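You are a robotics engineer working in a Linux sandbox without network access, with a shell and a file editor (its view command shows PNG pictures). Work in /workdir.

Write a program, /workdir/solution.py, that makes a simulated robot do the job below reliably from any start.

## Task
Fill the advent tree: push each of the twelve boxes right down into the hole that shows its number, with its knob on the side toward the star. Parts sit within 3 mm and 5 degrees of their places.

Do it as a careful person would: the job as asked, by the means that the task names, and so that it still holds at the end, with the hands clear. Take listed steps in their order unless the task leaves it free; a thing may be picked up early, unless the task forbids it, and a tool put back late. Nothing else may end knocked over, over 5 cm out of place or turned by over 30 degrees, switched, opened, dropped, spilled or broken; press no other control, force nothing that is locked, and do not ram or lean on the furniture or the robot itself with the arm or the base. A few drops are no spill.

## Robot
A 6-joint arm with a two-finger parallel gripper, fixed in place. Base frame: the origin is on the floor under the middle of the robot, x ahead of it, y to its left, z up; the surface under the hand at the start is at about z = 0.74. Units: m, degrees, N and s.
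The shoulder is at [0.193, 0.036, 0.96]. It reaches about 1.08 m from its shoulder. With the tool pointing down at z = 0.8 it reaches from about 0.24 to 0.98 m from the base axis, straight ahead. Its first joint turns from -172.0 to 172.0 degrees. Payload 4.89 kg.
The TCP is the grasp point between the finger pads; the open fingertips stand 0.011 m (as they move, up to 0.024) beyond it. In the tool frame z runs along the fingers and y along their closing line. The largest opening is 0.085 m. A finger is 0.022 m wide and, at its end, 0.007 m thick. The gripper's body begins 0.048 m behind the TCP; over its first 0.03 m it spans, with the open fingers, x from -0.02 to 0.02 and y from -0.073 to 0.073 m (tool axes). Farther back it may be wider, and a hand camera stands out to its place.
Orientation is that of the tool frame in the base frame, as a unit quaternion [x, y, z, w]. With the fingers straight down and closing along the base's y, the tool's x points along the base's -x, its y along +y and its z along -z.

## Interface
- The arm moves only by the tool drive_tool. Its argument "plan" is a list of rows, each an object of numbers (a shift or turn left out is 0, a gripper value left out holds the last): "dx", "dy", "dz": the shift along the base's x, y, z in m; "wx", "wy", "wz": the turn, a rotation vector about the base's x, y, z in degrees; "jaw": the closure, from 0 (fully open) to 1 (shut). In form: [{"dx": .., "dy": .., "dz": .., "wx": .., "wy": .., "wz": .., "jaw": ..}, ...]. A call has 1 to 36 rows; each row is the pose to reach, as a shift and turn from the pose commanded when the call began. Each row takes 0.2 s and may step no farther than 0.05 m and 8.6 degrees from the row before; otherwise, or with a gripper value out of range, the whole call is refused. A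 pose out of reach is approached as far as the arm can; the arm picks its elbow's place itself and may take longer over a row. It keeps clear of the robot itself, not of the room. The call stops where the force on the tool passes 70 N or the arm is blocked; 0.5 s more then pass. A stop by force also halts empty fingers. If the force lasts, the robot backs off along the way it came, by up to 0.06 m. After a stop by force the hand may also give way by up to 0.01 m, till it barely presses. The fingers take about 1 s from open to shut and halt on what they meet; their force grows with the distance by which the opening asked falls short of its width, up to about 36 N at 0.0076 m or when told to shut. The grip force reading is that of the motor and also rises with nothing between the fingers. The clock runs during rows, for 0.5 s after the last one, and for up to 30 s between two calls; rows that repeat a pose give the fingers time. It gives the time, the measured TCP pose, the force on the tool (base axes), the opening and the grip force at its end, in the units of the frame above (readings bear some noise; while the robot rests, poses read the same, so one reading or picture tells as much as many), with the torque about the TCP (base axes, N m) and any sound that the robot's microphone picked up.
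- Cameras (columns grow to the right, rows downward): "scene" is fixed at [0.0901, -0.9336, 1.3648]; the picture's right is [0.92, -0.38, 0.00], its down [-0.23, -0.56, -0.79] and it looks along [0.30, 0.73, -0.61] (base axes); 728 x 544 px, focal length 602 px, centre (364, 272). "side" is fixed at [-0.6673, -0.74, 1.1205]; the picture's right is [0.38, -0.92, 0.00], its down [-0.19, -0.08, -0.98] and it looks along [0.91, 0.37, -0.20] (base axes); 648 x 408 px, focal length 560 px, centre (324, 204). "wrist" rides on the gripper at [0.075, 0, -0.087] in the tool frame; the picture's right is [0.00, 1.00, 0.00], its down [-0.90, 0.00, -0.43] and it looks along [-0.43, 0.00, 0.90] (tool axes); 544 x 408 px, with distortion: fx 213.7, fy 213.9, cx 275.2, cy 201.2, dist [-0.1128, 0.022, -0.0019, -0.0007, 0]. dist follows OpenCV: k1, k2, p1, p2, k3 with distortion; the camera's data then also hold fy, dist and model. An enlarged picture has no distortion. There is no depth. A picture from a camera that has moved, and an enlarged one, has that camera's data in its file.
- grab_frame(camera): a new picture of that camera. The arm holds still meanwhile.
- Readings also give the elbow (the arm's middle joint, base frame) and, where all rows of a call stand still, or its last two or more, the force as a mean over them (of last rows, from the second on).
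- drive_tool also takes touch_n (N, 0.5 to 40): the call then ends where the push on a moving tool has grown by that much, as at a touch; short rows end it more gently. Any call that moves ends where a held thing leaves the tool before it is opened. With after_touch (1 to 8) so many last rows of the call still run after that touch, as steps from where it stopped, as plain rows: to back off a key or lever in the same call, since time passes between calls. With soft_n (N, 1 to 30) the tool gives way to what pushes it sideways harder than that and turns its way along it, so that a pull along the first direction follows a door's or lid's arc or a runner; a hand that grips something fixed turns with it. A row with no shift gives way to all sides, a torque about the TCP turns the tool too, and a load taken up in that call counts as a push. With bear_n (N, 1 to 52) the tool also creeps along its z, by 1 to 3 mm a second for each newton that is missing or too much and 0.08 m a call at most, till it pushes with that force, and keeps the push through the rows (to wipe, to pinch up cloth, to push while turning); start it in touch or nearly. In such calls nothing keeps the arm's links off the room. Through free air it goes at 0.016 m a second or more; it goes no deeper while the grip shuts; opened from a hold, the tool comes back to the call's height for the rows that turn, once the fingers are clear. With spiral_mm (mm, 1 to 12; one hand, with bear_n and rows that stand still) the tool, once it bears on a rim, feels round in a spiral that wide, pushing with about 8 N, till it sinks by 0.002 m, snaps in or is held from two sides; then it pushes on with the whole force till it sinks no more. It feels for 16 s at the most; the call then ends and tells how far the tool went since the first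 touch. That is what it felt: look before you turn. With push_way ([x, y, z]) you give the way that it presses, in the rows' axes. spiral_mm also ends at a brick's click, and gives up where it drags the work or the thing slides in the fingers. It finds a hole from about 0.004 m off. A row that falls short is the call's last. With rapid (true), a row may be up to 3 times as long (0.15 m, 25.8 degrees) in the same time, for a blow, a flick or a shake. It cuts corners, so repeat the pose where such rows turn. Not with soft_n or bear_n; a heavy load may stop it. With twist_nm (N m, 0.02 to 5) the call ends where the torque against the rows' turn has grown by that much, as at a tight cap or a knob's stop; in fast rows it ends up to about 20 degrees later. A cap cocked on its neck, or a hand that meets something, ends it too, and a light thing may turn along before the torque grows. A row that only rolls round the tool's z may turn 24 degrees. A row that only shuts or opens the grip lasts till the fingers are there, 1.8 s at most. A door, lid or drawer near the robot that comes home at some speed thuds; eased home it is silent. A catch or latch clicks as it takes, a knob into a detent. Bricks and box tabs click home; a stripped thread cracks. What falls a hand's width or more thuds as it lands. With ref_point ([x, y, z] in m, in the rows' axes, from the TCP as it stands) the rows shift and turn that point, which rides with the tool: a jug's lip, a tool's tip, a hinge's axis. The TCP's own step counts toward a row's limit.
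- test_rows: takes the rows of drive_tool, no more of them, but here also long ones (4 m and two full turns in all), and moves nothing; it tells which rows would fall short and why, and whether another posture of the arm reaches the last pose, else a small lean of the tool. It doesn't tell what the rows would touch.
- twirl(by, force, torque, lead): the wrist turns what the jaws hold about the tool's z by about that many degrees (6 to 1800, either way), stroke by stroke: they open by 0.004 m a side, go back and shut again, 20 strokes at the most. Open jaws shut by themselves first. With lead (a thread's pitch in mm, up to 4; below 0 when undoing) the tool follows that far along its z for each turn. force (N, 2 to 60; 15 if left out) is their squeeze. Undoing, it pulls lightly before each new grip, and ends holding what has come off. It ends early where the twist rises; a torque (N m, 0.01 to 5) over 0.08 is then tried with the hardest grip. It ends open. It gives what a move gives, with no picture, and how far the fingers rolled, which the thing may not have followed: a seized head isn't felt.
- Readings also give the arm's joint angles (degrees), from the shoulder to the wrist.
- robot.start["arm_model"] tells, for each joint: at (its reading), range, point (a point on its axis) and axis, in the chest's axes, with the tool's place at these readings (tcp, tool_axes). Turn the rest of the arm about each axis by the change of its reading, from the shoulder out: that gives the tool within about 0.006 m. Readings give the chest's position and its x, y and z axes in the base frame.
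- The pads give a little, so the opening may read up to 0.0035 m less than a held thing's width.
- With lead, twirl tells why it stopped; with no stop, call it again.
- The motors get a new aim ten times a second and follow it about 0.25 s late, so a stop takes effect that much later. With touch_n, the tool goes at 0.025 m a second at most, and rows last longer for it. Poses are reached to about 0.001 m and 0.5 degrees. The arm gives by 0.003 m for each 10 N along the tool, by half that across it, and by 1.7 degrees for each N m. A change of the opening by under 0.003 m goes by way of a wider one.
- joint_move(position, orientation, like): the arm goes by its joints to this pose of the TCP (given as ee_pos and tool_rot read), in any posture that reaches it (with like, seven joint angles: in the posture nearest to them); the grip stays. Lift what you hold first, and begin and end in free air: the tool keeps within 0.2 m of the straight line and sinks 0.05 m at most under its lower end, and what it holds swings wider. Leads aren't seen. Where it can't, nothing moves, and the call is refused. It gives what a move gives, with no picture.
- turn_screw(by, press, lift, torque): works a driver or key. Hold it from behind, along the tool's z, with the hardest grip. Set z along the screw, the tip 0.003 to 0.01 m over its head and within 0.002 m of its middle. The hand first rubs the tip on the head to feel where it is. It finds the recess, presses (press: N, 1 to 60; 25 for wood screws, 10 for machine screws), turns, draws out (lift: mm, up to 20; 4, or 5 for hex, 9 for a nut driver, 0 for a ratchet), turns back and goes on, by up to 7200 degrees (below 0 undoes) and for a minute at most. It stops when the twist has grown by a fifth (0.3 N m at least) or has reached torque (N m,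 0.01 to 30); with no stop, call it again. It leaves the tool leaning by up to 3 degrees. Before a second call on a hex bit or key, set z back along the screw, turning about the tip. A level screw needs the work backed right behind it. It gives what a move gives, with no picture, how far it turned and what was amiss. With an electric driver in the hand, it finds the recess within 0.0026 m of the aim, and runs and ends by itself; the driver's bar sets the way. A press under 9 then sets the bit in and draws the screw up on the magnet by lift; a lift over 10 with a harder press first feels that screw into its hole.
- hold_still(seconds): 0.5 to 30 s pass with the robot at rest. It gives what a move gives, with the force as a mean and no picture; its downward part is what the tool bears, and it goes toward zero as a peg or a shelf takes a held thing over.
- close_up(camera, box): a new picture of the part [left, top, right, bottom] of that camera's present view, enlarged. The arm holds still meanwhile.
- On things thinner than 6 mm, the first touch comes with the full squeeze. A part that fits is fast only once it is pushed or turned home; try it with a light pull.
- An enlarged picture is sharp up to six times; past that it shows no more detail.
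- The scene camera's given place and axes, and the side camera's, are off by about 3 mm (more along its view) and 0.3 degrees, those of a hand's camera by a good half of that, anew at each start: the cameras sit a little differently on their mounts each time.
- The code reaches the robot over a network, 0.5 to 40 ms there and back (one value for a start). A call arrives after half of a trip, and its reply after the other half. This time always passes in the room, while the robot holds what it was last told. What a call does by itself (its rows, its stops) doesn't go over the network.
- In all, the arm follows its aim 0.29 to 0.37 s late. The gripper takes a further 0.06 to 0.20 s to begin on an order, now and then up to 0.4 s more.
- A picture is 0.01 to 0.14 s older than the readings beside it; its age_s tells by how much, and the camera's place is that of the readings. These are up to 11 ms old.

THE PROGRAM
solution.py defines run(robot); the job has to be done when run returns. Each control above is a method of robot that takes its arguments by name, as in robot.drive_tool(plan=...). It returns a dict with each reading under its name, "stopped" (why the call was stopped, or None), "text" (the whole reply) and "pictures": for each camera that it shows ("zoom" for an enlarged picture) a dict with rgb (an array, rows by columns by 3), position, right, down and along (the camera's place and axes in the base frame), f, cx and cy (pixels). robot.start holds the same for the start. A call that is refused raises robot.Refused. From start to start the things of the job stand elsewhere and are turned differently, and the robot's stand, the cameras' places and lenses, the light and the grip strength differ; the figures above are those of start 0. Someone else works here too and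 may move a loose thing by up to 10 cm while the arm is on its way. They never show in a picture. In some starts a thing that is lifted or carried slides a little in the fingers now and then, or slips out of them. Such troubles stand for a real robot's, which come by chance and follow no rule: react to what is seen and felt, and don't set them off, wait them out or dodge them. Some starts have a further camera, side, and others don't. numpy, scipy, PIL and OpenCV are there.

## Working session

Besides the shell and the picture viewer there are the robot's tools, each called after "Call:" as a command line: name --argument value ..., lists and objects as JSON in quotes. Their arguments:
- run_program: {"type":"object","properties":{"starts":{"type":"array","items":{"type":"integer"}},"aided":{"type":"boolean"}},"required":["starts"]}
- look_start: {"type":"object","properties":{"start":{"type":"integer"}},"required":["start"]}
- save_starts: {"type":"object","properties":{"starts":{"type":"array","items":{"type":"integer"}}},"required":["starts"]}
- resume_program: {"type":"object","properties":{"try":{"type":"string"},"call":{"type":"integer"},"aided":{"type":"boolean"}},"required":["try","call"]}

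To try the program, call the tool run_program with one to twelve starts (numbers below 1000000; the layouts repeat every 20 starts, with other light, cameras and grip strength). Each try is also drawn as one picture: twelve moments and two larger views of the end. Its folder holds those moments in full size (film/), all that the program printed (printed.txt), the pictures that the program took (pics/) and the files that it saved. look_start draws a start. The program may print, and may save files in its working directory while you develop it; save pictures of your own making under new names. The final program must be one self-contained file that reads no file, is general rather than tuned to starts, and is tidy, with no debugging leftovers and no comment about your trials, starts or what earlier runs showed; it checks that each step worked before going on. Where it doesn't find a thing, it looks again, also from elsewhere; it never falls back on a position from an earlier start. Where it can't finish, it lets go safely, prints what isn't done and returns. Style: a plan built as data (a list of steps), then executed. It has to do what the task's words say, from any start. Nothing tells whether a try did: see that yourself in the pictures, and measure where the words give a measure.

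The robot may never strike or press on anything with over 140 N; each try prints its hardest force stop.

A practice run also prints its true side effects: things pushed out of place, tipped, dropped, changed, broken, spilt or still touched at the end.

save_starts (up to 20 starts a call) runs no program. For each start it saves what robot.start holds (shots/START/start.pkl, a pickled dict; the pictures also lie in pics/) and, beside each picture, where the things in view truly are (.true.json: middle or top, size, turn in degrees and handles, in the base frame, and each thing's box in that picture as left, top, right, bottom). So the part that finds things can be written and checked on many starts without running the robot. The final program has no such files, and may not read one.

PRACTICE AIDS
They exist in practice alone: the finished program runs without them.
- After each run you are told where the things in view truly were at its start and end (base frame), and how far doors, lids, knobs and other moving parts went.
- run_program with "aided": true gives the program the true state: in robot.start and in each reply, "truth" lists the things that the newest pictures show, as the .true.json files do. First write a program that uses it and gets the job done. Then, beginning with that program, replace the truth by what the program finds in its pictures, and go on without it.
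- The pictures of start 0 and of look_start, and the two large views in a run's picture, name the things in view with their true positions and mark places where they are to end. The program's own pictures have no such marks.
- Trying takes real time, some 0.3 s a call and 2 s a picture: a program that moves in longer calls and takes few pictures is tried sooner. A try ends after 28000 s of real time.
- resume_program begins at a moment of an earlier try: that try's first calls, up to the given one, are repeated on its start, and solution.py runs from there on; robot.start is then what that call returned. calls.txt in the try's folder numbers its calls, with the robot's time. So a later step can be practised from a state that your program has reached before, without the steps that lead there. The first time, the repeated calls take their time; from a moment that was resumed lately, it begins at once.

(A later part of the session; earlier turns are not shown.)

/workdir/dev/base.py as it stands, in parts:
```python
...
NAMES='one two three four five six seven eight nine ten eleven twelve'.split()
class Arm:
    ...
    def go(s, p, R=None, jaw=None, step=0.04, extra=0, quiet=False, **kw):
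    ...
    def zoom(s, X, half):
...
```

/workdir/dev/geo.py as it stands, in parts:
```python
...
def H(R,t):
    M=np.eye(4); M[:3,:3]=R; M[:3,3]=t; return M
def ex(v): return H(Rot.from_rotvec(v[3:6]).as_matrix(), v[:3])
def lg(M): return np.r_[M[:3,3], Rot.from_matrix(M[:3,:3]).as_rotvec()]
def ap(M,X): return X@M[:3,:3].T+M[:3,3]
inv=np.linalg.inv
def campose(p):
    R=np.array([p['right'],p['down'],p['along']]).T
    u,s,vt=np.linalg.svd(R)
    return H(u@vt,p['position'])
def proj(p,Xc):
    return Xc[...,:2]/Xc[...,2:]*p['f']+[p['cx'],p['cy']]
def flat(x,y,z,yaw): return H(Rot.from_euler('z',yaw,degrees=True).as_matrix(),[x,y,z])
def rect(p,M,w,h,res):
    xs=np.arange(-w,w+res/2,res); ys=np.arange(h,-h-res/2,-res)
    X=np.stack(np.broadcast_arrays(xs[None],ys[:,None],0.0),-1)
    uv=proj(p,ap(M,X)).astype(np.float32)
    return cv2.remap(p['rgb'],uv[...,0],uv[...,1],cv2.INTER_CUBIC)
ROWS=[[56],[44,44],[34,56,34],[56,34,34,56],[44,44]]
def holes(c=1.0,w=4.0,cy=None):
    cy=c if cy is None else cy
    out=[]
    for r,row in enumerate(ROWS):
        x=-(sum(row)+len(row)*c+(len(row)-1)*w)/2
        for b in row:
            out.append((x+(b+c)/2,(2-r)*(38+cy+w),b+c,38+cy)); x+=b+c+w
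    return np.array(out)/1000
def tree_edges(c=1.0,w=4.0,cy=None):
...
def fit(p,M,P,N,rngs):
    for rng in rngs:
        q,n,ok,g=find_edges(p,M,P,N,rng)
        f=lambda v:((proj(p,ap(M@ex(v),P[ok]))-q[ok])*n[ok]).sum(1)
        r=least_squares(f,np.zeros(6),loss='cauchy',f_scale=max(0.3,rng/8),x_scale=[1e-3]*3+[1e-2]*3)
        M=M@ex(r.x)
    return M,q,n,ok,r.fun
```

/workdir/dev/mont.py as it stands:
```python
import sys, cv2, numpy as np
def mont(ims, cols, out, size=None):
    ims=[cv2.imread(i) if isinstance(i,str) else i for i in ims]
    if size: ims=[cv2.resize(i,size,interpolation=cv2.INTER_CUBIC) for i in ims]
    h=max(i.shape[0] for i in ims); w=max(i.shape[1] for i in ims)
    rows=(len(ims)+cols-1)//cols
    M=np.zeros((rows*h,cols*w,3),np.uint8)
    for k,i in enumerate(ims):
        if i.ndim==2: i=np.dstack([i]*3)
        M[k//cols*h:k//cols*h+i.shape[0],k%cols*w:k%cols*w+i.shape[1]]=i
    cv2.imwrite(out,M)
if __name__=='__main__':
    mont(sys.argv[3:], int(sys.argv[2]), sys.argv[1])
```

```bash
cd /workdir/dev; cat >> geo.py <<'EOF'
WID=[b for r in ROWS for b in r]
def line_pts(w,a=2.0,ay=None,step=1.5):
    ay=a if ay is None else ay
    hx,hy=w/2-a,19-ay;P=[];N=[]
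    nx=int((w-8)/step); ny=int(30/step)
    for s in(-1,1):
        for t in np.linspace(-w/2+4,w/2-4,nx): P.append((t,s*hy,0));N.append((0,s,0))
        for t in np.linspace(-15,15,ny): P.append((s*hx,t,0));N.append((s,0,0))
    return np.array(P)/1000,np.array(N,float)
def find_ridge(p,M,P,N,rng,sign):
    img=p['rgb'].astype(np.float32)[...,1]*sign
    T=np.cross(N,[0,0,1.0]); s=np.arange(-rng-1e-3,rng+1e-3+1e-6,5e-5)
    prof=0
    for k in (-5e-4,0,5e-4):
        q=proj(p,ap(M,P[:,None]+N[:,None]*s[None,:,None]+T[:,None]*k))
        prof=prof+ndi.map_coordinates(img,[q[...,1],q[...,0]],order=1,cval=np.nan)/3
    prof=ndi.gaussian_filter1d(prof,4,axis=1)
    g=prof[:,20:-20]-np.maximum(prof[:,4:-36],prof[:,36:-4]); g2=2*prof[:,20:-20]-prof[:,8:-32]-prof[:,32:-8]
    s=s[20:-20]; ok=np.isfinite(g).all(1); g=np.nan_to_num(g); g2=np.nan_to_num(g2)
    g2=np.where(g>0.5*g.max(1,keepdims=True),g2,g2*0.5)
    i=g2.argmax(1); ok&=(i>0)&(i<len(s)-1); i=i.clip(1,len(s)-2); r=np.arange(len(P))
    a,b,c=g2[r,i-1],g2[r,i],g2[r,i+1]
    d=s[i]+5e-5*0.5*(a-c)/(a-2*b+c-1e-9); ok&=g[r,i]>12
    q=proj(p,ap(M,P+N*d[:,None])); tv=proj(p,ap(M,P+N*d[:,None]+T*1e-3))-q; tv/=np.linalg.norm(tv,axis=1,keepdims=True)
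    return q,tv[:,::-1]*[1,-1],ok
def fit_box(p,M,P,N,rngs,sign):
    for rng in rngs:
        q,n,ok=find_ridge(p,M,P,N,rng,sign)
        f=lambda v:((proj(p,ap(M@ex(v),P[ok]))-q[ok])*n[ok]).sum(1)
        r=least_squares(f,np.zeros(6),loss='cauchy',f_scale=max(0.3,rng*800),x_scale=[1e-3]*3+[1e-2]*3)
        M=M@ex(r.x)
    return M,q,n,ok,r.fun
EOF
cat > a4.py <<'EOF'
from geo import *
import json
np.set_printoptions(suppress=True,linewidth=170,precision=2)
obs=pickle.load(open('tobs.pkl','rb'))
P,N=tree_edges(0.85,4.15)
obs2=[]
for i,(p,M,*_) in enumerate(obs):
    if i in(10,11): M=M@ex([0.0035,0,0,0,0,0])
    M,q,n,ok,res=fit(p,M,P,N,[3,2.5,2.5]); obs2.append((p,M))
    if i in(10,11): print('refit',ok.sum())
W0=flat(0.5236,-0.3036,0.779,-135)
def f(v,wr=0.25):
    X=ex(v[:6]);W=W0@ex(v[6:12]);o=[]
    for p,M in obs2:
        e=lg(inv(W)@campose(p)@X@M); o.append(np.r_[e[:3]*1000,e[3:]*1000*wr])
    return np.concatenate(o)
r=least_squares(f,np.zeros(12)); X=ex(r.x[:6])
print('X',r.x[:3]*1000,np.degrees(r.x[3:6])); W=W0@ex(r.x[6:]); print(W[:3,3]*1000,Rot.from_matrix(W[:3,:3]).as_euler('xyz',degrees=True))
e=r.fun.reshape(-1,6); e[:,3:]=np.degrees(e[:,3:]/250); print(abs(e).max(0),e.std(0))
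log=pickle.load(open('/workdir/runs/003_start0/log.pkl','rb'))
T=json.load(open('/workdir/shots/0/pics/000_scene.true.json'))['things']
B=[]
for n,r in log:
    if not isinstance(n,int): continue
    p=r['pictures']['zoom']; C=campose(p)@X; t=T[n-1]
    M=inv(C)@flat(*t['centre'][:2],0.777,t['yaw'])
    P,N=line_pts(WID[n-1]); sg=-1 if n in(3,7,9) else 1
    M,q,nn,ok,res=fit_box(p,M,P,N,[0.003,0.0015,0.0008,0.0005],sg)
    Wb=C@M; B.append((n,p,C,M,q,nn,ok))
    if n<5: print(n,ok.mean().round(2),np.median(abs(res)).round(2),Wb[:3,3]*1000,Rot.from_matrix(Wb[:3,:3]).as_euler('xyz',degrees=True))
def g(v):
    o=[]
    for n,p,C,M,q,nn,ok in B:
        P,N=line_pts(WID[n-1],v[0],v[1]); t=T[n-1]
        Wb=flat(t['centre'][0]+v[3*n]/1000,t['centre'][1]+v[3*n+1]/1000,v[2]/1000,t['yaw']+v[3*n+2])
        e=((proj(p,ap(inv(C)@Wb,P[ok]))-q[ok])*nn[ok]).sum(1)
        A=nn[ok]; e2=e-0.9*A@np.linalg.lstsq(A,e,rcond=None)[0]
        o.append(e2)
    return np.concatenate(o)
r=least_squares(g,np.r_[2,2,777,np.zeros(36)],loss='cauchy',f_scale=0.5); print(r.x[:3],np.median(abs(r.fun)))
pickle.dump((B,X),open('bobs.pkl','wb'))
ims=[]
for n,p,C,M,*_ in B[::3]:
    ims.append(rect(p,M,0.03,0.022,0.000125)[...,::-1])
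mont(ims,4,'/workdir/m1.png')
EOF
python3 a4.py
```

```text
refit 514
refit 317
X [-0.12  1.88 -2.63] [-0.    0.18  0.11]
[ 522.96 -304.06  781.17] [  -0.03    0.05 -135.1 ]
[0.21 0.28 0.47 0.12 0.16 0.02] [0.1  0.15 0.17 0.05 0.04 0.01]
1 0.83 0.07 [ 496.3  -509.45  773.92] [ -2.8  -10.68 -59.44]
1 0.92 0.05 [ 499.1  -509.07  771.81] [  4.57  -0.08 -60.36]
1 1.0 0.14 [ 496.12 -512.14  772.94] [ -4.04   1.39 -60.83]
2 0.97 0.18 [683.37  12.37 775.47] [ -0.99   6.73 101.25]
2 1.0 0.06 [684.32  12.5  774.54] [ -1.84   0.32 101.33]
2 0.92 0.09 [683.12  11.3  775.82] [  0.89  -1.39 101.15]
3 1.0 0.17 [ 281.76 -509.89  775.8 ] [   0.51    7.82 -153.43]
3 1.0 0.05 [ 282.01 -509.89  776.81] [  -0.02   -1.5  -153.62]
3 0.91 0.08 [ 281.46 -510.42  775.97] [   0.89    1.39 -153.28]
4 0.96 0.11 [578.35 -49.55 778.52] [-6.37 -0.02 50.78]
4 1.0 0.06 [578.01 -49.69 777.4 ] [ 0.68 -1.52 51.06]
4 1.0 0.04 [578.15 -49.84 776.74] [ 0.44  1.47 50.63]
[  1.85   1.98 776.59] 0.2404859941413655
```

View /workdir/m1.png

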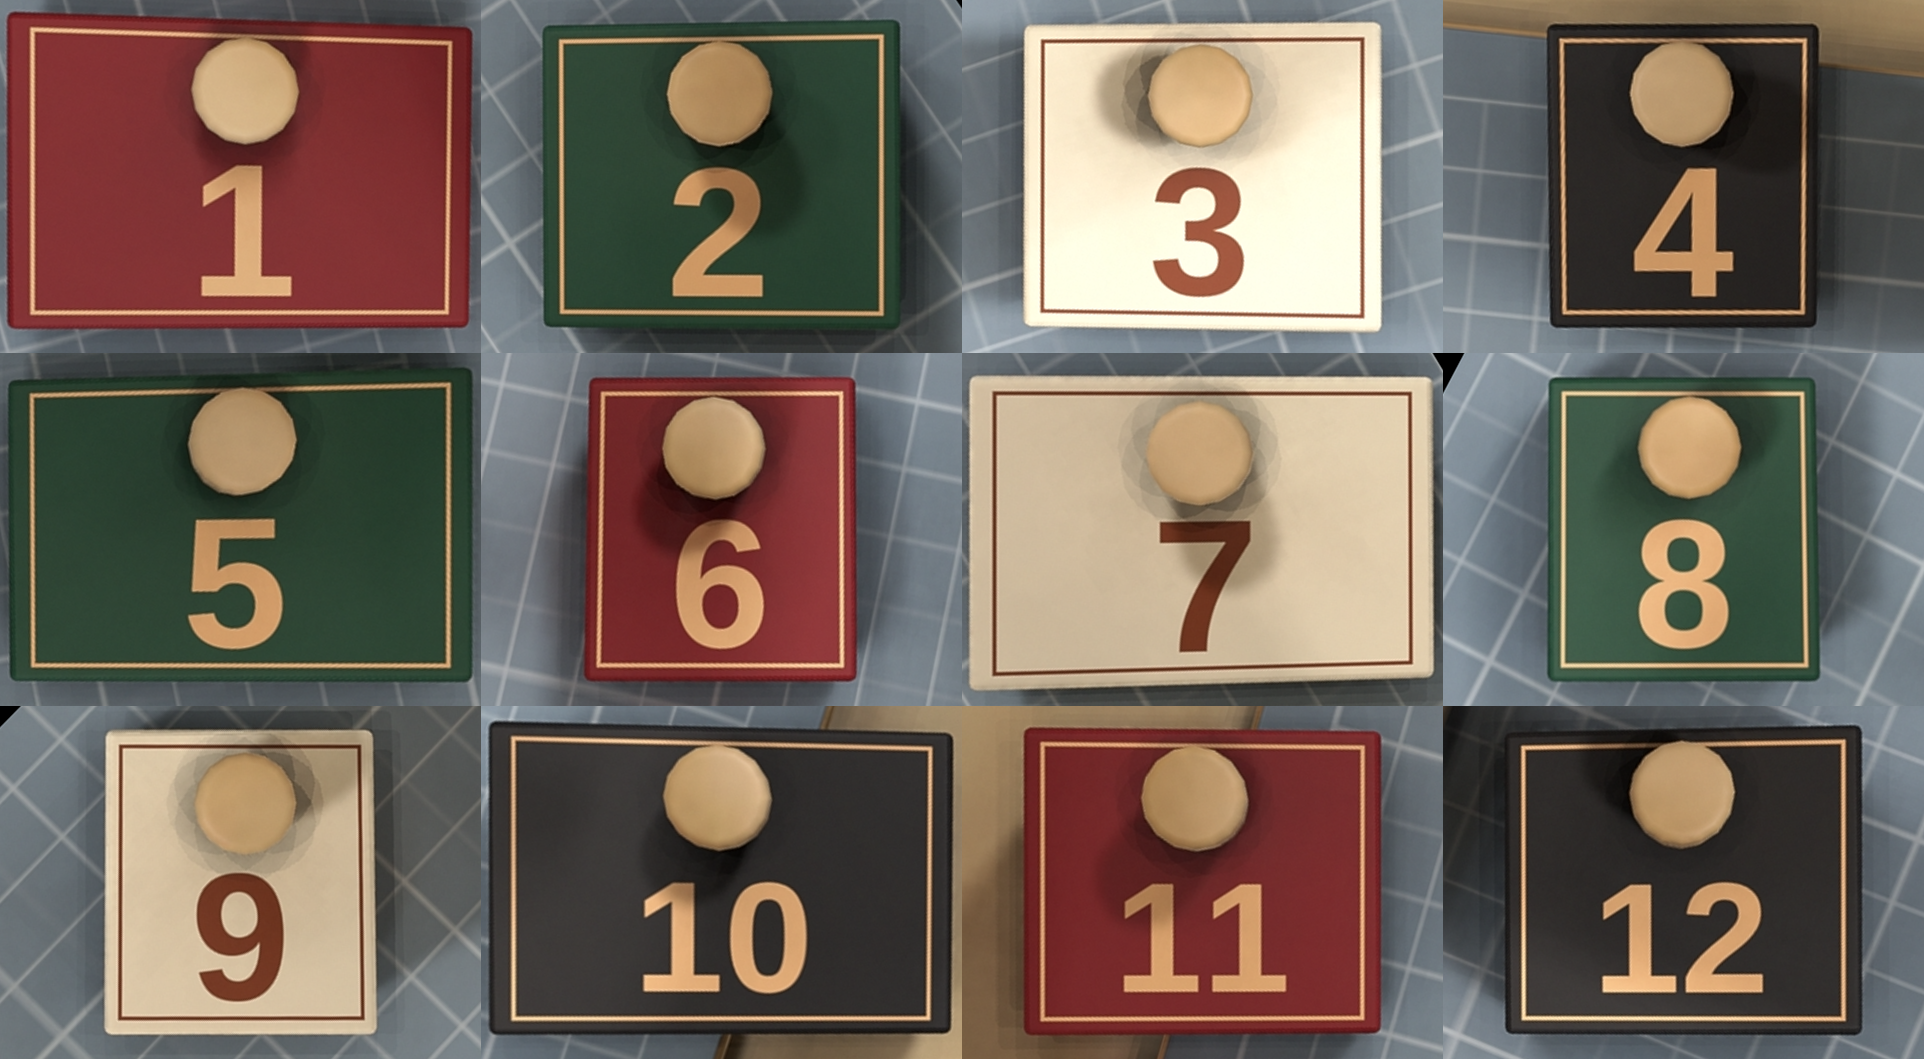

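```bash
cd /workdir/dev; cat > a5.py <<'EOF'
from geo import *
import json
np.set_printoptions(suppress=True,linewidth=170,precision=3)
B,X=pickle.load(open('bobs.pkl','rb'))
T=json.load(open('/workdir/shots/0/pics/000_scene.true.json'))['things']
par={34:(1.6,1.9),44:(2.1,1.9),56:(2.7,1.9)}
for it in range(2):
  B2=[]
  for n,p,C,M,*_ in B:
    P,N=line_pts(WID[n-1],*par[WID[n-1]]); sg=-1 if n in(3,7,9) else 1
    t=T[n-1]; M=inv(C)@flat(*t['centre'][:2],0.777,t['yaw'])
    M,q,nn,ok,res=fit_box(p,M,P,N,[0.003,0.0015,0.0008,0.0005,0.0005],sg); B2.append((n,p,C,M,q,nn,ok))
    Wb=C@M
    if it==1: print(n,ok.mean().round(2),np.median(abs(res)).round(2),Wb[:3,3]*1000,Rot.from_matrix(Wb[:3,:3]).as_euler('xyz',degrees=True))
  for w in par:
    S=[b for b in B2 if WID[b[0]-1]==w]
    def g(v):
        o=[]
        for k,(n,p,C,M,q,nn,ok) in enumerate(S):
            P,N=line_pts(w,v[0],v[1]); Wb=C@M
            yaw=np.degrees(np.arctan2(Wb[1,0],Wb[0,0]))
            Wb=flat(Wb[0,3]+v[2+3*k]/1000,Wb[1,3]+v[3+3*k]/1000,0.7772,yaw+v[4+3*k])
            o.append(((proj(p,ap(inv(C)@Wb,P[ok]))-q[ok])*nn[ok]).sum(1))
        return np.concatenate(o)
    r=least_squares(g,np.r_[par[w],np.zeros(3*len(S))],loss='cauchy',f_scale=0.3); print(w,r.x[:2],np.median(abs(r.fun))); par[w]=tuple(r.x[:2])
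pickle.dump((B2,X),open('bobs2.pkl','wb'))
ims=[]
for n,p,C,M,*_ in [B2[i] for i in (0,1,2,6,7,8)]:
    im=cv2.resize(p['rgb'][...,::-1],None,fx=1.5,fy=1.5,interpolation=cv2.INTER_CUBIC); w=WID[n-1]/2000
    def draw(X,c):
        uv=(proj(p,ap(M,np.array(X)))+0.5)*1.5-0.5
        for u in uv: cv2.circle(im,tuple((u*16).round().astype(int)),8,c,-1,cv2.LINE_AA,4)
    a=np.linspace(0,2*np.pi,30)
    for z in (0,0.014): draw(np.c_[0.006*np.cos(a),0.0095+0.006*np.sin(a),z+0*a],(255,0,0))
    t=np.linspace(-1,1,20)
    for z in (0,-0.028):
      for s in(-1,1):
        draw(np.c_[t*w,s*0.019+0*t,z+0*t],(0,255,255)); draw(np.c_[s*w+0*t,t*0.019,z+0*t],(0,255,255))
    ims.append(im[40:580,120:720])
mont(ims,3,'/workdir/m1.png')
EOF
python3 a5.py
```

```text
34 [1.852 2.047] 0.0745798199836818
44 [2.338 2.044] 0.05603872308399199
56 [2.919 2.05 ] 0.09383269042454381
1 0.96 0.04 [ 496.764 -509.932  777.235] [  0.012   0.1   -60.292]
1 0.92 0.01 [ 496.865 -510.062  777.401] [  0.17    0.033 -60.307]
1 1.0 0.01 [ 496.771 -510.264  777.258] [  0.002   0.047 -60.312]
2 0.98 0.03 [683.377  12.108 777.143] [ -0.064  -0.149 101.492]
2 1.0 0.01 [683.317  12.006 777.07 ] [ -0.093  -0.065 101.499]
2 0.92 0.01 [683.317  11.862 777.035] [ -0.017  -0.023 101.481]
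3 1.0 0.03 [ 281.998 -509.746  777.178] [  -0.223    0.059 -153.584]
3 1.0 0.02 [ 281.75  -510.015  777.281] [  -0.038    0.154 -153.612]
3 0.91 0.01 [ 281.779 -509.911  777.213] [  -0.034    0.029 -153.615]
4 0.96 0.04 [578.453 -49.667 777.279] [ 0.23  -0.251 50.784]
4 1.0 0.01 [578.016 -49.649 777.396] [-0.016 -0.144 50.793]
4 1.0 0.01 [578.169 -49.752 777.003] [ 0.036 -0.018 50.793]
5 0.95 0.03 [ 841.048 -183.722  776.44 ] [ -0.108   0.006 -56.383]
5 0.92 0.01 [ 841.093 -183.801  777.389] [  0.147   0.051 -56.381]
5 1.0 0.01 [ 841.153 -184.116  777.222] [  0.003   0.068 -56.404]
6 0.97 0.02 [ 434.534 -423.601  777.252] [  0.068   0.32  146.808]
6 1.0 0.01 [ 434.555 -423.652  777.135] [ -0.117   0.031 146.81 ]
6 0.91 0.01 [ 434.566 -423.636  777.059] [ -0.059  -0.027 146.78 ]
7 1.0 0.02 [ 719.638 -175.323  777.067] [ -0.061   0.004 104.002]
7 1.0 0.01 [ 719.47  -175.349  777.035] [ -0.115  -0.072 104.006]
7 0.93 0.01 [ 719.548 -175.554  776.91 ] [ -0.004  -0.087 103.982]
8 0.97 0.01 [ 341.425 -604.75   777.288] [  0.334   0.106 -18.076]
8 0.89 0.01 [ 341.236 -604.788  777.273] [  0.125  -0.068 -18.094]
8 1.0 0.01 [ 341.384 -605.127  777.081] [  0.046   0.006 -18.117]
9 1.0 0.02 [758.531 -98.39  777.129] [ 0.047 -0.105 -0.981]
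9 0.92 0.01 [758.299 -98.577 777.419] [ 0.122 -0.069 -0.99 ]
9 1.0 0.01 [758.413 -98.93  776.946] [ 0.034 -0.004 -1.026]
10 0.97 0.05 [ 280.617 -327.567  777.284] [  0.053   0.32  152.103]
10 1.0 0.01 [ 280.344 -327.465  777.33 ] [ -0.138   0.007 152.115]
10 0.92 0.02 [ 280.181 -327.312  777.072] [ -0.029  -0.025 152.089]
11 0.97 0.02 [ 793.964 -285.005  777.114] [ -0.055   0.331 150.578]
11 1.0 0.0 [ 793.765 -285.026  777.324] [ -0.116   0.003 150.591]
11 0.91 0.01 [ 794.037 -285.321  777.287] [ -0.08   -0.032 150.607]
12 0.94 0.02 [ 388.035 -369.742  777.134] [   0.223    0.06  -112.872]
12 0.91 0.01 [ 387.824 -369.787  777.371] [   0.023    0.109 -112.892]
12 0.94 0.03 [ 387.868 -370.049  777.058] [  -0.004    0.053 -112.913]
34 [1.852 2.047] 0.07495062526562235
44 [2.338 2.044] 0.056741482528925274
56 [2.918 2.05 ] 0.09483027891999052
```

View /workdir/m1.png

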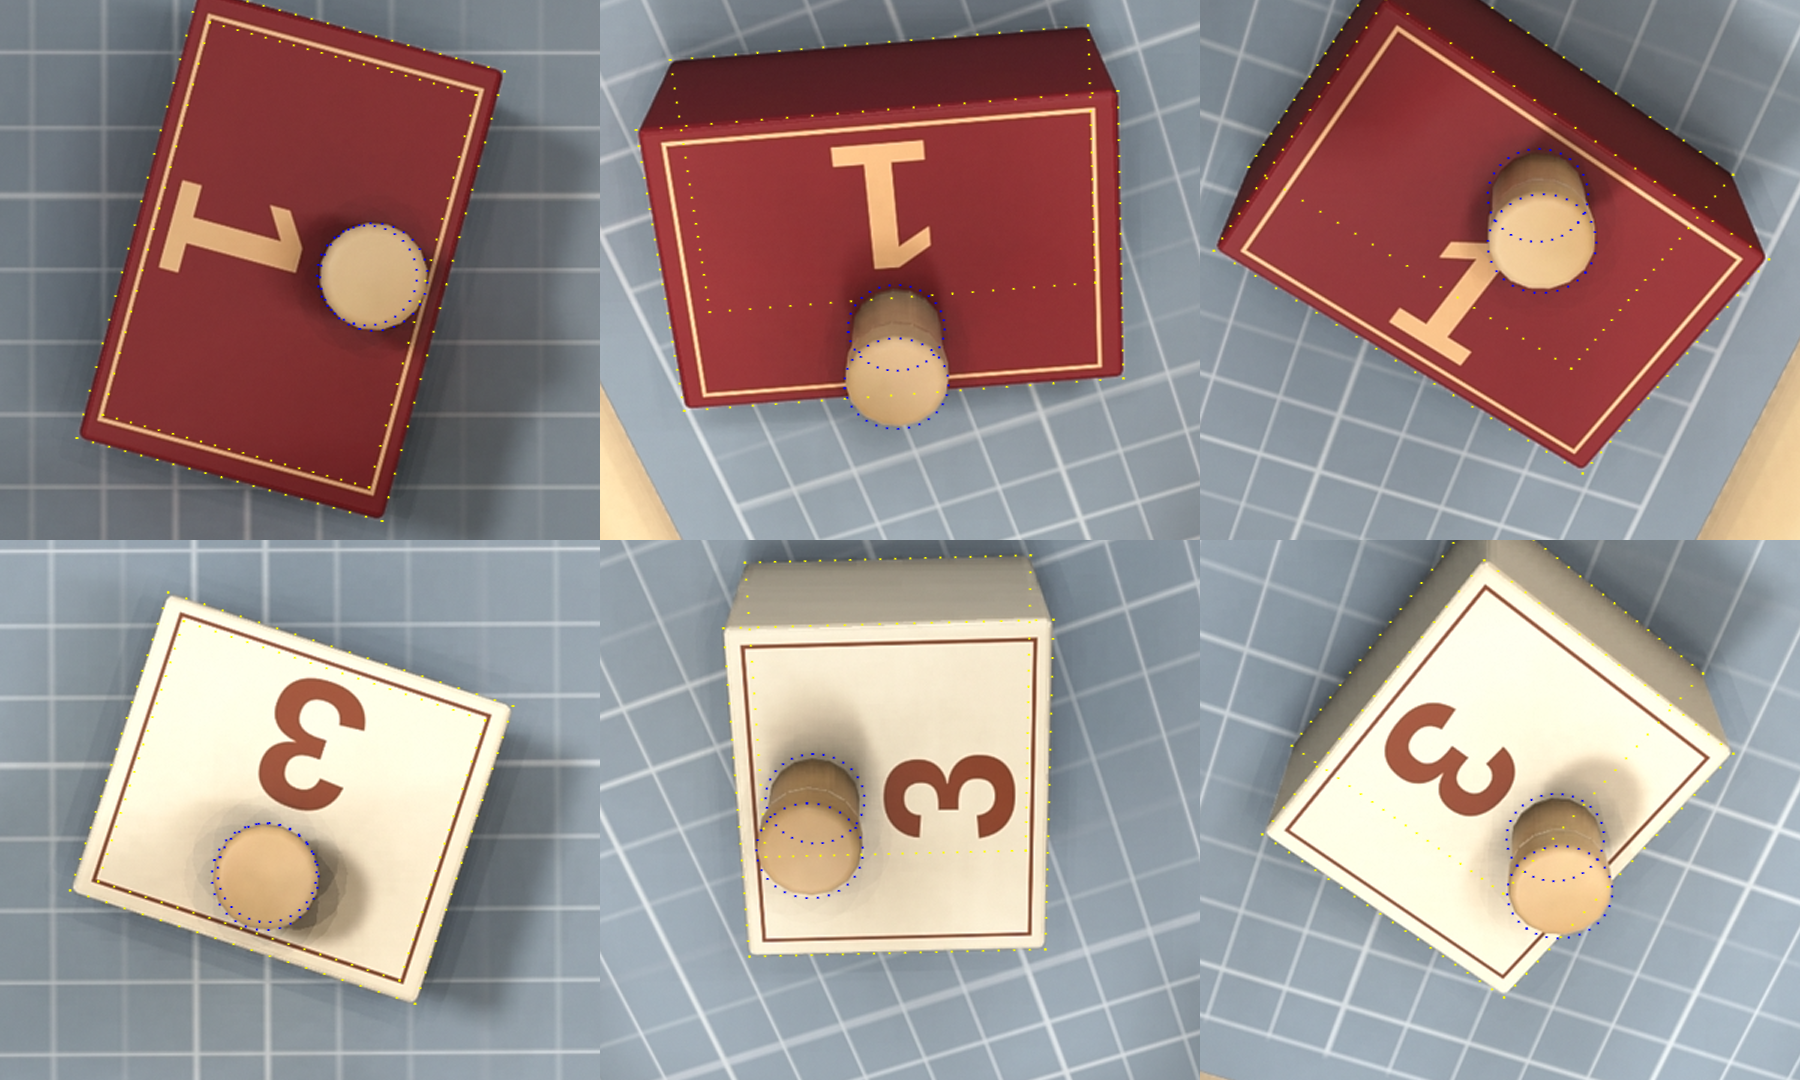

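```bash
cd /workdir; (sed -e '/sys.path/d' -e '/from mont/d' dev/geo.py; cat dev/base.py; cat <<'EOF'
np.set_printoptions(suppress=True,linewidth=170,precision=2)
X=ex(np.r_[-0.00012,0.00188,-0.00263,np.radians([0,0.18,0.11])])
s_,c_=np.sin(np.radians(25.5)),np.cos(np.radians(25.5))
K=H(np.array([[0,1,0],[-c_,0,-s_],[-s_,0,c_]]).T,[0.075,0,-0.087])
GR=H(np.array([[0,-1,0],[-1,0,0],[0,0,-1.]]).T,[0,0.0095,0.0255])
def show(M): return np.r_[M[:3,3]*1000,np.degrees(lg(M)[3:])]
def boxfit(p,M,n,r=(0.003,0.0015,0.0008,0.0005)):
    w=WID[n-1]; P,N=line_pts(w,0.2+0.0485*w,2.045)
    M,q,nn,ok,res=fit_box(p,M,P,N,r,-1 if n in(3,7,9) else 1)
    return M,ok.mean(),np.median(abs(res))
def tool(a): return H(Rot.from_quat(a.last['tool_rot']).as_matrix(),a.last['ee_pos'])
def goT(a,T,**k): return a.go(T[:3,3],Rot.from_matrix(T[:3,:3]),**k)
def up(T,h): return flat(0,0,h,0)@T
def rebase(a): a.p=np.array(a.last['ee_pos']); a.R=Rot.from_quat(a.last['tool_rot'])
def pick(robot,a,T,n,log):
    t=T['day %s box'%NAMES[n-1]]; B=flat(*t['centre'][:2],0.777,t['yaw'])
    G=B@GR
    a.go([a.p[0],a.p[1],0.87],quiet=True)
    goT(a,up(G,0.05),jaw=0.65,extra=2)
    p=a.zoom(B[:3,3],0.036)['pictures']['zoom']; C=campose(p)@X
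    M,ok,res=boxfit(p,inv(C)@B,n); B=C@M; print('box',n,show(B),ok,res)
    G=B@GR
    goT(a,G,step=0.02,extra=2)
    a.go(a.p,jaw=1.0)
    p=a.zoom(B[:3,3],0.036)['pictures']['zoom']; C=campose(p)@X
    M,ok,res=boxfit(p,inv(C)@B,n); print('gripped',show(inv(GR)@inv(B)@C@M@GR),ok,res); log.append(('grip',p))
    goT(a,up(G,0.05),step=0.02)
    return M
def both(robot,a,M,W,n,log):
    p=robot.close_up(camera='wrist',box=[195,135,355,255])['pictures']['zoom']; C=campose(p)@X
    M,ok,res=boxfit(p,M,n,(0.0015,0.0008,0.0005))
    P,N=tree_edges(0.85,4.15); Mt=inv(C)@W
    uv=proj(p,ap(Mt,P)); Pb=ap(inv(M)@Mt,P); cb=inv(M)[:3,3]
    vis=np.ones(len(P),bool)
    for z in np.linspace(-0.028,0,8):
        q=cb+(Pb-cb)*((z-cb[2])/(Pb[:,2]-cb[2]))[:,None]
        vis&=~((abs(q[:,0])<WID[n-1]/2000+0.002)&(abs(q[:,1])<0.021))
    Mt,q,nn,okt,rt=fit(p,Mt,P[vis],N[vis],[5,3,2.5])
    h=holes()[n-1]; E=inv(flat(h[0],h[1],0,0))@inv(Mt)@M@flat(0,0,-0.028,0)
    E2=inv(flat(h[0],h[1],0,0))@inv(W)@C@M@flat(0,0,-0.028,0)
    print('   rel',show(E),'fk',show(E2),'hand',show(K@X@M@GR),'q %.2f %.2f %d'%(ok,res,okt.sum()))
    log.append(('both',p))
    return M,E,E2
EOF
) > dev/base2.py
cat dev/base2.py > solution.py; cat >> solution.py <<'EOF'
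def run(robot):
    a = Arm(robot); log=[]
    T = {t['name']: t for t in robot.start['truth']}
    W=flat(0.52296,-0.30406,0.78117,-135.05)
    n=1
    M=pick(robot,a,T,n,log)
    h=holes()[n-1]; Hh=W@flat(h[0],h[1],0.028,0)
    goT(a,up(Hh@inv(K@X@M),0.02),extra=2)
    M,E,E2=both(robot,a,M,W,n,log)
    for off in [(0,0,0),(1,0,0),(0,1,0),(0,-1,0),(1.6,0,0),(0,1.6,0),(0,0,2),(2.5,0,0)]:
        print('OFFSET',off)
        goT(a,up(Hh@flat(off[0]/1000,off[1]/1000,0,off[2])@inv(K@X@M),0.002),extra=2,step=0.01)
        M,E,E2=both(robot,a,M,W,n,log)
        a.go(a.p-[0,0,0.008],step=0.001,touch_n=6)
        M,E,E2=both(robot,a,M,W,n,log)
        if a.last['stopped']: rebase(a)
        a.go(a.p+[0,0,0.010],step=0.005)
    goT(a,up(Hh@inv(K@X@M),0.002),extra=2,step=0.01)
    M,E,E2=both(robot,a,M,W,n,log)
    for i in range(8):
        a.go(a.p-[0,0,0.004],step=0.001,touch_n=10)
        if a.last['stopped']: rebase(a)
        M,E,E2=both(robot,a,M,W,n,log)
    a.go(a.p,jaw=0.7)
    M,E,E2=both(robot,a,M,W,n,log)
    a.go(a.p+[0,0,0.04])
    pickle.dump(log, open('log.pkl','wb'))
EOF
```

```text
(no output)
```

Call:
run_program --starts '[0]' --aided true

```text
start 0: the program ran to its end; ended at 72 s after 70 calls; force stops 0; side effects: none; picture: runs/005_start0/film.png
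truly, at the start (base frame, m): day one box middle [0.497, -0.51, 0.77], turned -60.0 degrees; day two box middle [0.684, 0.012, 0.77], turned 102.0 degrees; day three box middle [0.282, -0.51, 0.77], turned -154.0 degrees; day four box middle [0.578, -0.049, 0.77], turned 51.0 degrees; day five box middle [0.841, -0.184, 0.77], turned -56.0 degrees; day six box middle [0.435, -0.424, 0.77], turned 147.0 degrees; day seven box middle [0.72, -0.175, 0.77], turned 104.0 degrees; day eight box middle [0.342, -0.605, 0.77], turned -18.0 degrees; day nine box middle [0.759, -0.098, 0.77], turned -1.0 degrees; day ten box middle [0.281, -0.327, 0.77], turned 152.0 degrees; day eleven box middle [0.794, -0.285, 0.77], turned 151.0 degrees; day twelve box middle [0.388, -0.37, 0.77], turned -113.0 degrees; advent tree middle [0.536, -0.316, 0.765], turned -135.0 degrees; advent project board middle [0.53, -0.311, 0.744], turned -135.0 degrees
truly, at the end (base frame, m): day one box middle [0.583, -0.365, 0.776], turned -135.0 degrees; day two box middle [0.684, 0.012, 0.77], turned 102.0 degrees; day three box middle [0.282, -0.51, 0.77], turned -154.0 degrees; day four box middle [0.578, -0.05, 0.77], turned 51.0 degrees; day five box middle [0.841, -0.184, 0.77], turned -56.0 degrees; day six box middle [0.435, -0.424, 0.77], turned 147.0 degrees; day seven box middle [0.72, -0.175, 0.77], turned 104.0 degrees; day eight box middle [0.342, -0.605, 0.77], turned -18.0 degrees; day nine box middle [0.759, -0.098, 0.77], turned -1.0 degrees; day ten box middle [0.281, -0.327, 0.77], turned 152.0 degrees; day eleven box middle [0.794, -0.285, 0.77], turned 151.0 degrees; day twelve box middle [0.388, -0.37, 0.77], turned -113.0 degrees; advent tree middle [0.535, -0.316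, 0.765], turned -135.0 degrees; advent project board middle [0.53, -0.311, 0.744], turned -135.0 degrees
 -0.18  0.1  -0.07] hand [-0.57  0.14  0.33  0.1   0.12 -0.79] q 0.73 0.02 49
go t 57.5 cmd [ 0.59 -0.37  0.83] err [-0.4  0.2  0.4] [ 0.13  0.11 -0.07] F [0.4, -1.2, -0.5] [0.0, 0.01, -0.06] gap 0.0115 35.6  []
   rel [-0.33 -0.31 -5.33  0.24 -0.07  0.16] fk [ 0.61 -0.96 -5.31 -0.14  0.11 -0.11] hand [-0.57  0.14  0.33  0.09  0.11 -0.78] q 0.73 0.02 40
go t 59.3 cmd [ 0.59 -0.37  0.82] err [-0.6  0.2 -0.1] [ 0.13  0.11 -0.07] F [-0.6, 0.1, 0.3] [-0.02, 0.0, 0.0] gap 0.0115 35.7  []
   rel [-0.32 -0.27 -9.66  0.15 -0.01  0.22] fk [ 0.72 -0.88 -9.64 -0.16  0.11 -0.11] hand [-0.57  0.14  0.33  0.09  0.11 -0.78] q 0.73 0.02 33
go t 61.1 cmd [ 0.59 -0.37  0.82] err [-0.3  0.2 -0.3] [ 0.13  0.11 -0.07] F [-0.3, -0.5, -0.5] [-0.04, -0.02, 0.0] gap 0.0115 35.9  []
   rel [ -0.34  -0.08 -14.15   0.06   0.18   0.28] fk [  0.57  -0.77 -13.96  -0.17   0.11  -0.09] hand [-0.56  0.14  0.33  0.09  0.1  -0.78] q 0.73 0.02 30
go t 63.0 cmd [ 0.59 -0.37  0.82] err [-0.4  0.1 -0.8] [ 0.13  0.11 -0.07] F [0.1, 0.5, -0.3] [0.0, 0.02, 0.02] gap 0.0115 35.9  []
   rel [ -0.31   0.07 -18.18   0.47  -0.05   0.21] fk [  0.51  -0.85 -18.46  -0.17   0.1   -0.08] hand [-0.56  0.14  0.33  0.09  0.1  -0.78] q 0.73 0.02 35
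go t 64.8 cmd [ 0.59 -0.37  0.81] err [-0.7  0.  -0.4] [ 0.13  0.11 -0.07] F [1.2, -0.9, 0.1] [-0.01, -0.01, -0.01] gap 0.0115 35.8  []
   rel [ -0.03  -0.02 -21.6    0.71  -0.04   0.18] fk [  1.02  -1.03 -21.75  -0.15   0.11  -0.1 ] hand [-0.56  0.14  0.33  0.08  0.09 -0.78] q 0.73 0.02 30
go t 66.7 cmd [ 0.59 -0.37  0.81] err [-0.8  0.2 -0.3] [ 0.13  0.11 -0.07] F [0.1, -0.1, -0.3] [-0.02, 0.01, -0.02] gap 0.0115 35.3  []
   rel [ -0.06  -0.08 -25.79   0.44   0.06   0.26] fk [  0.78  -0.84 -25.86  -0.15   0.11  -0.07] hand [-0.56  0.14  0.32  0.08  0.08 -0.78] q 0.73 0.02 36
go t 68.5 cmd [ 0.59 -0.37  0.81] err [-0.7  0.1  3.5] [ 0.13  0.11 -0.07] F [-1.2, 0.5, 8.9] [0.06, 0.09, 0.0] gap 0.0115 35.7  []
   rel [ -0.05   0.04 -25.91   0.4    0.06   0.27] fk [  0.81  -0.72 -25.97  -0.18   0.09  -0.07] hand [-0.56  0.14  0.32  0.09  0.1  -0.78] q 0.73 0.02 36
go t 70.5 cmd [ 0.59 -0.37  0.81] err [-0.7  0.1  3.6] [ 0.13  0.11 -0.07] F [0.3, -0.3, 0.2] [0.01, -0.01, 0.01] gap 0.026 0.1  []
   rel [ -0.06   0.13 -25.82   0.53   0.08   0.27] fk [  0.79  -0.68 -25.89   0.     0.1   -0.08] hand [-0.51  0.12  0.27  0.1  -0.03 -0.77] q 0.68 0.03 36
go t 71.8 cmd [ 0.59 -0.37  0.84] err [ 0.5  0.3 -0.8] [-0.02  0.05 -0.07] F [0.3, 0.1, 0.0] [0.0, 0.0, 0.01] gap 0.026 0.0  []
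```

```bash
cd /workdir; sed -e 's/cmd \[[^]]*\]//' -e 's/hand \[\(.*\)\] q/h[\1]/' runs/005_start0/printed.txt | head -62 | cut -c1-175; cd dev; python3 - <<'EOF'
from geo import *
log=pickle.load(open('/workdir/runs/005_start0/log.pkl','rb'))
mont([log[i][1]['rgb'][...,::-1] for i in (0,1,2,3,-2,-1)],3,'/workdir/m1.png')
EOF
```

```text
go t 3.8  err [ 0.7  0.4 -1.5] [ 0.03 -0.11 -0.2 ] F [0.1, -0.6, 0.4] [0.0, 0.02, 0.0] gap 0.0298 0.0  []
box 1 [ 496.48 -509.92  777.2     0.16   -0.1   -60.3 ] 0.9230769230769231 0.006579023348352019
go t 5.5  err [-0.4  1.2 -0.1] [-0.05  0.05  0.09] F [0.3, 1.1, -0.6] [-0.01, 0.02, -0.03] gap 0.0298 0.1  []
go t 7.0  err [-0.4  1.1 -0. ] [-0.05  0.05  0.09] F [0.0, -0.5, -0.4] [0.01, -0.03, -0.01] gap 0.0115 35.5  []
gripped [-0.22  1.35 -0.13 -0.01  0.08 -0.81] 0.7307692307692307 0.02182999791908626
go t 8.3  err [-0.3  1.1  1.4] [-0.05  0.05  0.09] F [-0.8, 0.6, 0.2] [0.02, -0.01, 0.0] gap 0.0115 35.8  []
go t 11.4  err [0.2 1.1 0.8] [-0.09  0.1   0.17] F [-0.2, -0.8, 0.3] [-0.01, -0.01, 0.02] gap 0.0115 36.5  []
   rel [-0.28 -0.73 21.27  0.37 -0.2   0.14] fk [-0.23 -0.82 21.29 -0.   -0.02  0.1 ] h[-0.55  0.12  0.35  0.04  0.08 -0.78] 0.73 0.02 57
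OFFSET (0, 0, 0)
go t 12.9  err [-0.1  0.3  0.1] [-0.07  0.13  0.29] F [-0.5, -0.3, 0.3] [-0.02, -0.05, 0.0] gap 0.0115 35.4  []
   rel [ 0.41 -0.47  2.54  0.12 -0.16  0.17] fk [ 0.35 -0.47  2.48 -0.   -0.01  0.15] h[-0.55  0.12  0.35  0.03  0.08 -0.78] 0.73 0.02 48
go t 15.5  err [ 0.   0.3 -0.1] [-0.07  0.13  0.29] F [0.3, 0.8, -0.2] [0.02, -0.02, -0.02] gap 0.0115 35.7  []
   rel [ 0.36 -0.31 -5.71  0.3  -0.23  0.14] fk [ 0.61 -0.37 -5.8   0.01 -0.02  0.12] h[-0.55  0.12  0.35  0.03  0.08 -0.78] 0.73 0.02 47
go t 16.8  err [-0.2  0.3  0.2] [-0.07  0.13  0.29] F [-0.4, -0.2, 0.3] [0.0, -0.02, 0.0] gap 0.0115 35.6  []
OFFSET (1, 0, 0)
go t 18.1  err [0.2 0.  0.3] [-0.08  0.12  0.29] F [0.5, -0.7, -0.5] [0.01, 0.04, 0.0] gap 0.0115 35.3  []
   rel [ 1.31  0.13  2.44  0.12 -0.04  0.22] fk [ 1.12  0.13  2.6   0.02 -0.04  0.15] h[-0.55  0.12  0.35  0.03  0.07 -0.78] 0.73 0.02 49
go t 20.6  err [0.8 0.3 3.7] [-0.08  0.12  0.29] F [0.1, -0.3, -0.8] [0.02, 0.01, 0.01] gap 0.0115 35.6 stopped in row 9: the force on the tool changed by as much as was asked
   rel [ 0.27  0.13 -2.32  0.04 -0.16  0.22] fk [ 0.59  0.13 -1.74 -0.09 -0.05  0.09] h[-0.57  0.12  0.35  0.03  0.13 -0.73] 0.73 0.02 48
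go t 22.0  err [-1.4 -0.6 -0.5] [0. 0. 0.] F [-0.3, -0.2, -1.1] [0.0, 0.0, -0.03] gap 0.0115 35.6  []
OFFSET (0, 1, 0)
go t 23.3  err [-0.7  0.3 -0.2] [-0.03  0.16 -0.27] F [0.8, -0.2, -0.8] [0.0, -0.02, 0.01] gap 0.0115 35.8  []
   rel [ 0.06  0.35  2.11  0.1  -0.21 -0.25] fk [ 0.56 -0.07  2.3  -0.05 -0.03 -0.4 ] h[-0.58  0.12  0.34  0.03  0.13 -0.73] 0.73 0.02 48
go t 25.9  err [-1.3  0.6  0.7] [-0.03  0.16 -0.27] F [0.0, 0.6, 1.0] [0.01, -0.03, 0.02] gap 0.0115 35.2  []
   rel [ 0.45 -0.31 -5.01  0.15 -0.16 -0.22] fk [ 1.03 -0.64 -4.77 -0.01 -0.03 -0.39] h[-0.57  0.12  0.34  0.03  0.12 -0.74] 0.73 0.02 47
go t 27.2  err [-1.2 -0.2  0.2] [-0.03  0.16 -0.27] F [0.4, -0.1, 0.3] [-0.01, 0.01, 0.01] gap 0.0115 36.3  []
OFFSET (0, -1, 0)
go t 28.5  err [-1.2 -0.5  0.2] [-0.04  0.15 -0.26] F [0.0, -0.3, -0.2] [-0.01, -0.02, 0.0] gap 0.0115 35.9  []
   rel [ 0.8  -1.49  2.6   0.03 -0.01 -0.06] fk [ 1.56 -1.61  2.71 -0.03 -0.04 -0.39] h[-0.57  0.12  0.34  0.03  0.12 -0.75] 0.73 0.02 48
go t 31.1  err [-0.  -0.4 -0.1] [-0.04  0.15 -0.26] F [0.5, 0.1, -0.2] [0.01, 0.0, 0.01] gap 0.0115 36.0  []
   rel [ 0.02 -0.37 -5.61  0.16  0.04 -0.  ] fk [ 0.87 -1.05 -5.53 -0.06 -0.02 -0.36] h[-0.57  0.12  0.34  0.03  0.12 -0.76] 0.73 0.02 35
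go t 32.5  err [-0.  -0.6  0.4] [-0.04  0.15 -0.26] F [0.9, 0.1, -0.2] [0.01, 0.0, 0.02] gap 0.0115 36.0  []
OFFSET (1.6, 0, 0)
go t 33.7  err [-0.3 -0.2 -0.6] [-0.04  0.15 -0.24] F [-0.6, -0.2, -0.2] [0.01, -0.01, -0.01] gap 0.0115 35.8  []
   rel [1.62 0.47 1.81 0.19 0.08 0.02] fk [ 2.53 -0.18  1.82 -0.03 -0.02 -0.38] h[-0.57  0.11  0.34  0.02  0.12 -0.76] 0.73 0.02 49
go t 36.1  err [-0.1  0.4  4.5] [ 0.02 -0.   -0.24] F [0.7, 0.4, -1.1] [0.02, -0.02, 0.04] gap 0.0115 36.4 stopped in row 8: the force on the tool changed by as much as was as
   rel [ 0.87  0.02 -1.24  0.18  0.07  0.01] fk [ 1.77 -0.47 -1.08 -0.04  0.04 -0.38] h[-0.57  0.12  0.34  0.04  0.13 -0.76] 0.73 0.02 49
go t 37.5  err [-1.3  0.   0.8] [-0.06  0.15 -0.  ] F [0.5, 1.5, -0.1] [-0.01, -0.01, 0.03] gap 0.0115 36.0  []
OFFSET (0, 1.6, 0)
go t 38.8  err [-0.7 -0.   0.2] [-0.04  0.16 -0.24] F [-0.4, 0.2, -0.3] [0.01, 0.0, 0.01] gap 0.0115 35.8  []
   rel [ 0.07  1.49  2.89  0.51 -0.2  -0.06] fk [ 1.21  0.77  2.94 -0.02 -0.03 -0.37] h[-0.57  0.12  0.34  0.03  0.13 -0.77] 0.73 0.02 55
go t 41.3  err [-1.5 -0.5  4.6] [ 0.06  0.12 -0.24] F [-0.7, 0.3, 0.0] [0.05, 0.05, 0.05] gap 0.0115 36.2 stopped in row 9: the force on the tool changed by as much as was ask
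   rel [ 0.83  0.98 -1.05  0.07  0.04  0.03] fk [ 1.82  0.43 -0.99 -0.14  0.04 -0.34] h[-0.58  0.11  0.34  0.02  0.14 -0.78] 0.73 0.02 49
go t 42.7  err [ 0.2  0.1 -0.5] [-0.11  0.04  0.  ] F [-0.4, -0.7, -0.3] [0.01, 0.03, 0.01] gap 0.0115 35.7  []
OFFSET (0, 0, 2)
go t 44.0  err [ 0.   0.1 -1.6] [-0.02  0.15  0.25] F [0.4, 0.2, 0.3] [0.01, -0.01, -0.01] gap 0.0115 35.9  []
   rel [-0.67  0.42  0.97  0.04 -0.12  2.57] fk [ 0.18 -0.36  1.25 -0.02 -0.01  2.23] h[-0.58  0.11  0.34  0.02  0.14 -0.79] 0.73 0.02 46
go t 46.2  err [-0.2  0.3  4.9] [-0.02  0.15  0.25] F [0.2, -0.2, 0.3] [-0.01, -0.02, 0.01] gap 0.0115 36.1 stopped in row 8: the force on the tool changed by as much as was a
   rel [-0.42  0.23 -0.72  0.14 -0.21  2.52] fk [ 0.67 -0.25 -0.54 -0.01 -0.06  2.19] h[-0.58  0.11  0.34  0.03  0.14 -0.78] 0.73 0.02 49
go t 47.7  err [ 1.  -0.4 -0.6] [-0.15 -0.06  0.  ] F [0.3, 0.2, 0.1] [0.0, 0.02, -0.01] gap 0.0115 35.3  []
OFFSET (2.5, 0, 0)
go t 48.9  err [ 1.3 -0.6 -0.5] [ 0.01 -0.35 -0.07] F [0.0, -0.8, -0.5] [0.03, 0.0, -0.03] gap 0.0115 35.5  []
   rel [1.18 2.   1.88 0.74 0.24 0.23] fk [ 2.09  1.33  1.67  0.25  0.35 -0.1 ] h[-0.58  0.12  0.34  0.03  0.14 -0.78] 0.73 0.02 54
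go t 51.1  err [ 1.4 -0.6  5.6] [-0.14 -0.41 -0.07] F [0.2, -0.2, -0.1] [-0.03, -0.01, 0.04] gap 0.0115 36.2 stopped in row 8: the force on the tool changed by as much as was 
   rel [1.25 2.12 0.1  0.65 0.12 0.25] fk [ 2.38  1.44  0.13  0.31  0.23 -0.08] h[-0.57  0.14  0.33  0.1   0.13 -0.78] 0.73 0.02 46
go t 52.5  err [-0.8  0.3 -0.7] [0.15 0.06 0.  ] F [0.3, 0.3, -1.1] [0.04, 0.01, 0.01] gap 0.0115 35.4  []
go t 53.8  err [-0.4  0.  -0.2] [ 0.13  0.11 -0.07] F [-0.7, -0.1, -0.5] [-0.01, -0.01, 0.02] gap 0.0115 36.0  []
   rel [-0.17  0.08  2.31 -0.03  0.03  0.27] fk [ 0.69 -0.52  2.34 -0.2   0.12 -0.08] h[-0.57  0.14  0.33  0.09  0.12 -0.79] 0.73 0.02 49
go t 55.6  err [-0.3 -0.4 -0.4] [ 0.13  0.11 -0.07] F [0.0, 0.1, -1.0] [0.0, 0.03, 0.02] gap 0.0115 35.2  []
   rel [-0.17  0.15 -1.94 -0.01 -0.09  0.21] fk [ 0.86 -0.62 -1.75 -0.18  0.1  -0.07] h[-0.57  0.14  0.33  0.1   0.12 -0.79] 0.73 0.02 49
go t 57.5  err [-0.4  0.2  0.4] [ 0.13  0.11 -0.07] F [0.4, -1.2, -0.5] [0.0, 0.01, -0.06] gap 0.0115 35.6  []
   rel [-0.33 -0.31 -5.33  0.24 -0.07  0.16] fk [ 0.61 -0.96 -5.31 -0.14  0.11 -0.11] h[-0.57  0.14  0.33  0.09  0.11 -0.78] 0.73 0.02 40
```

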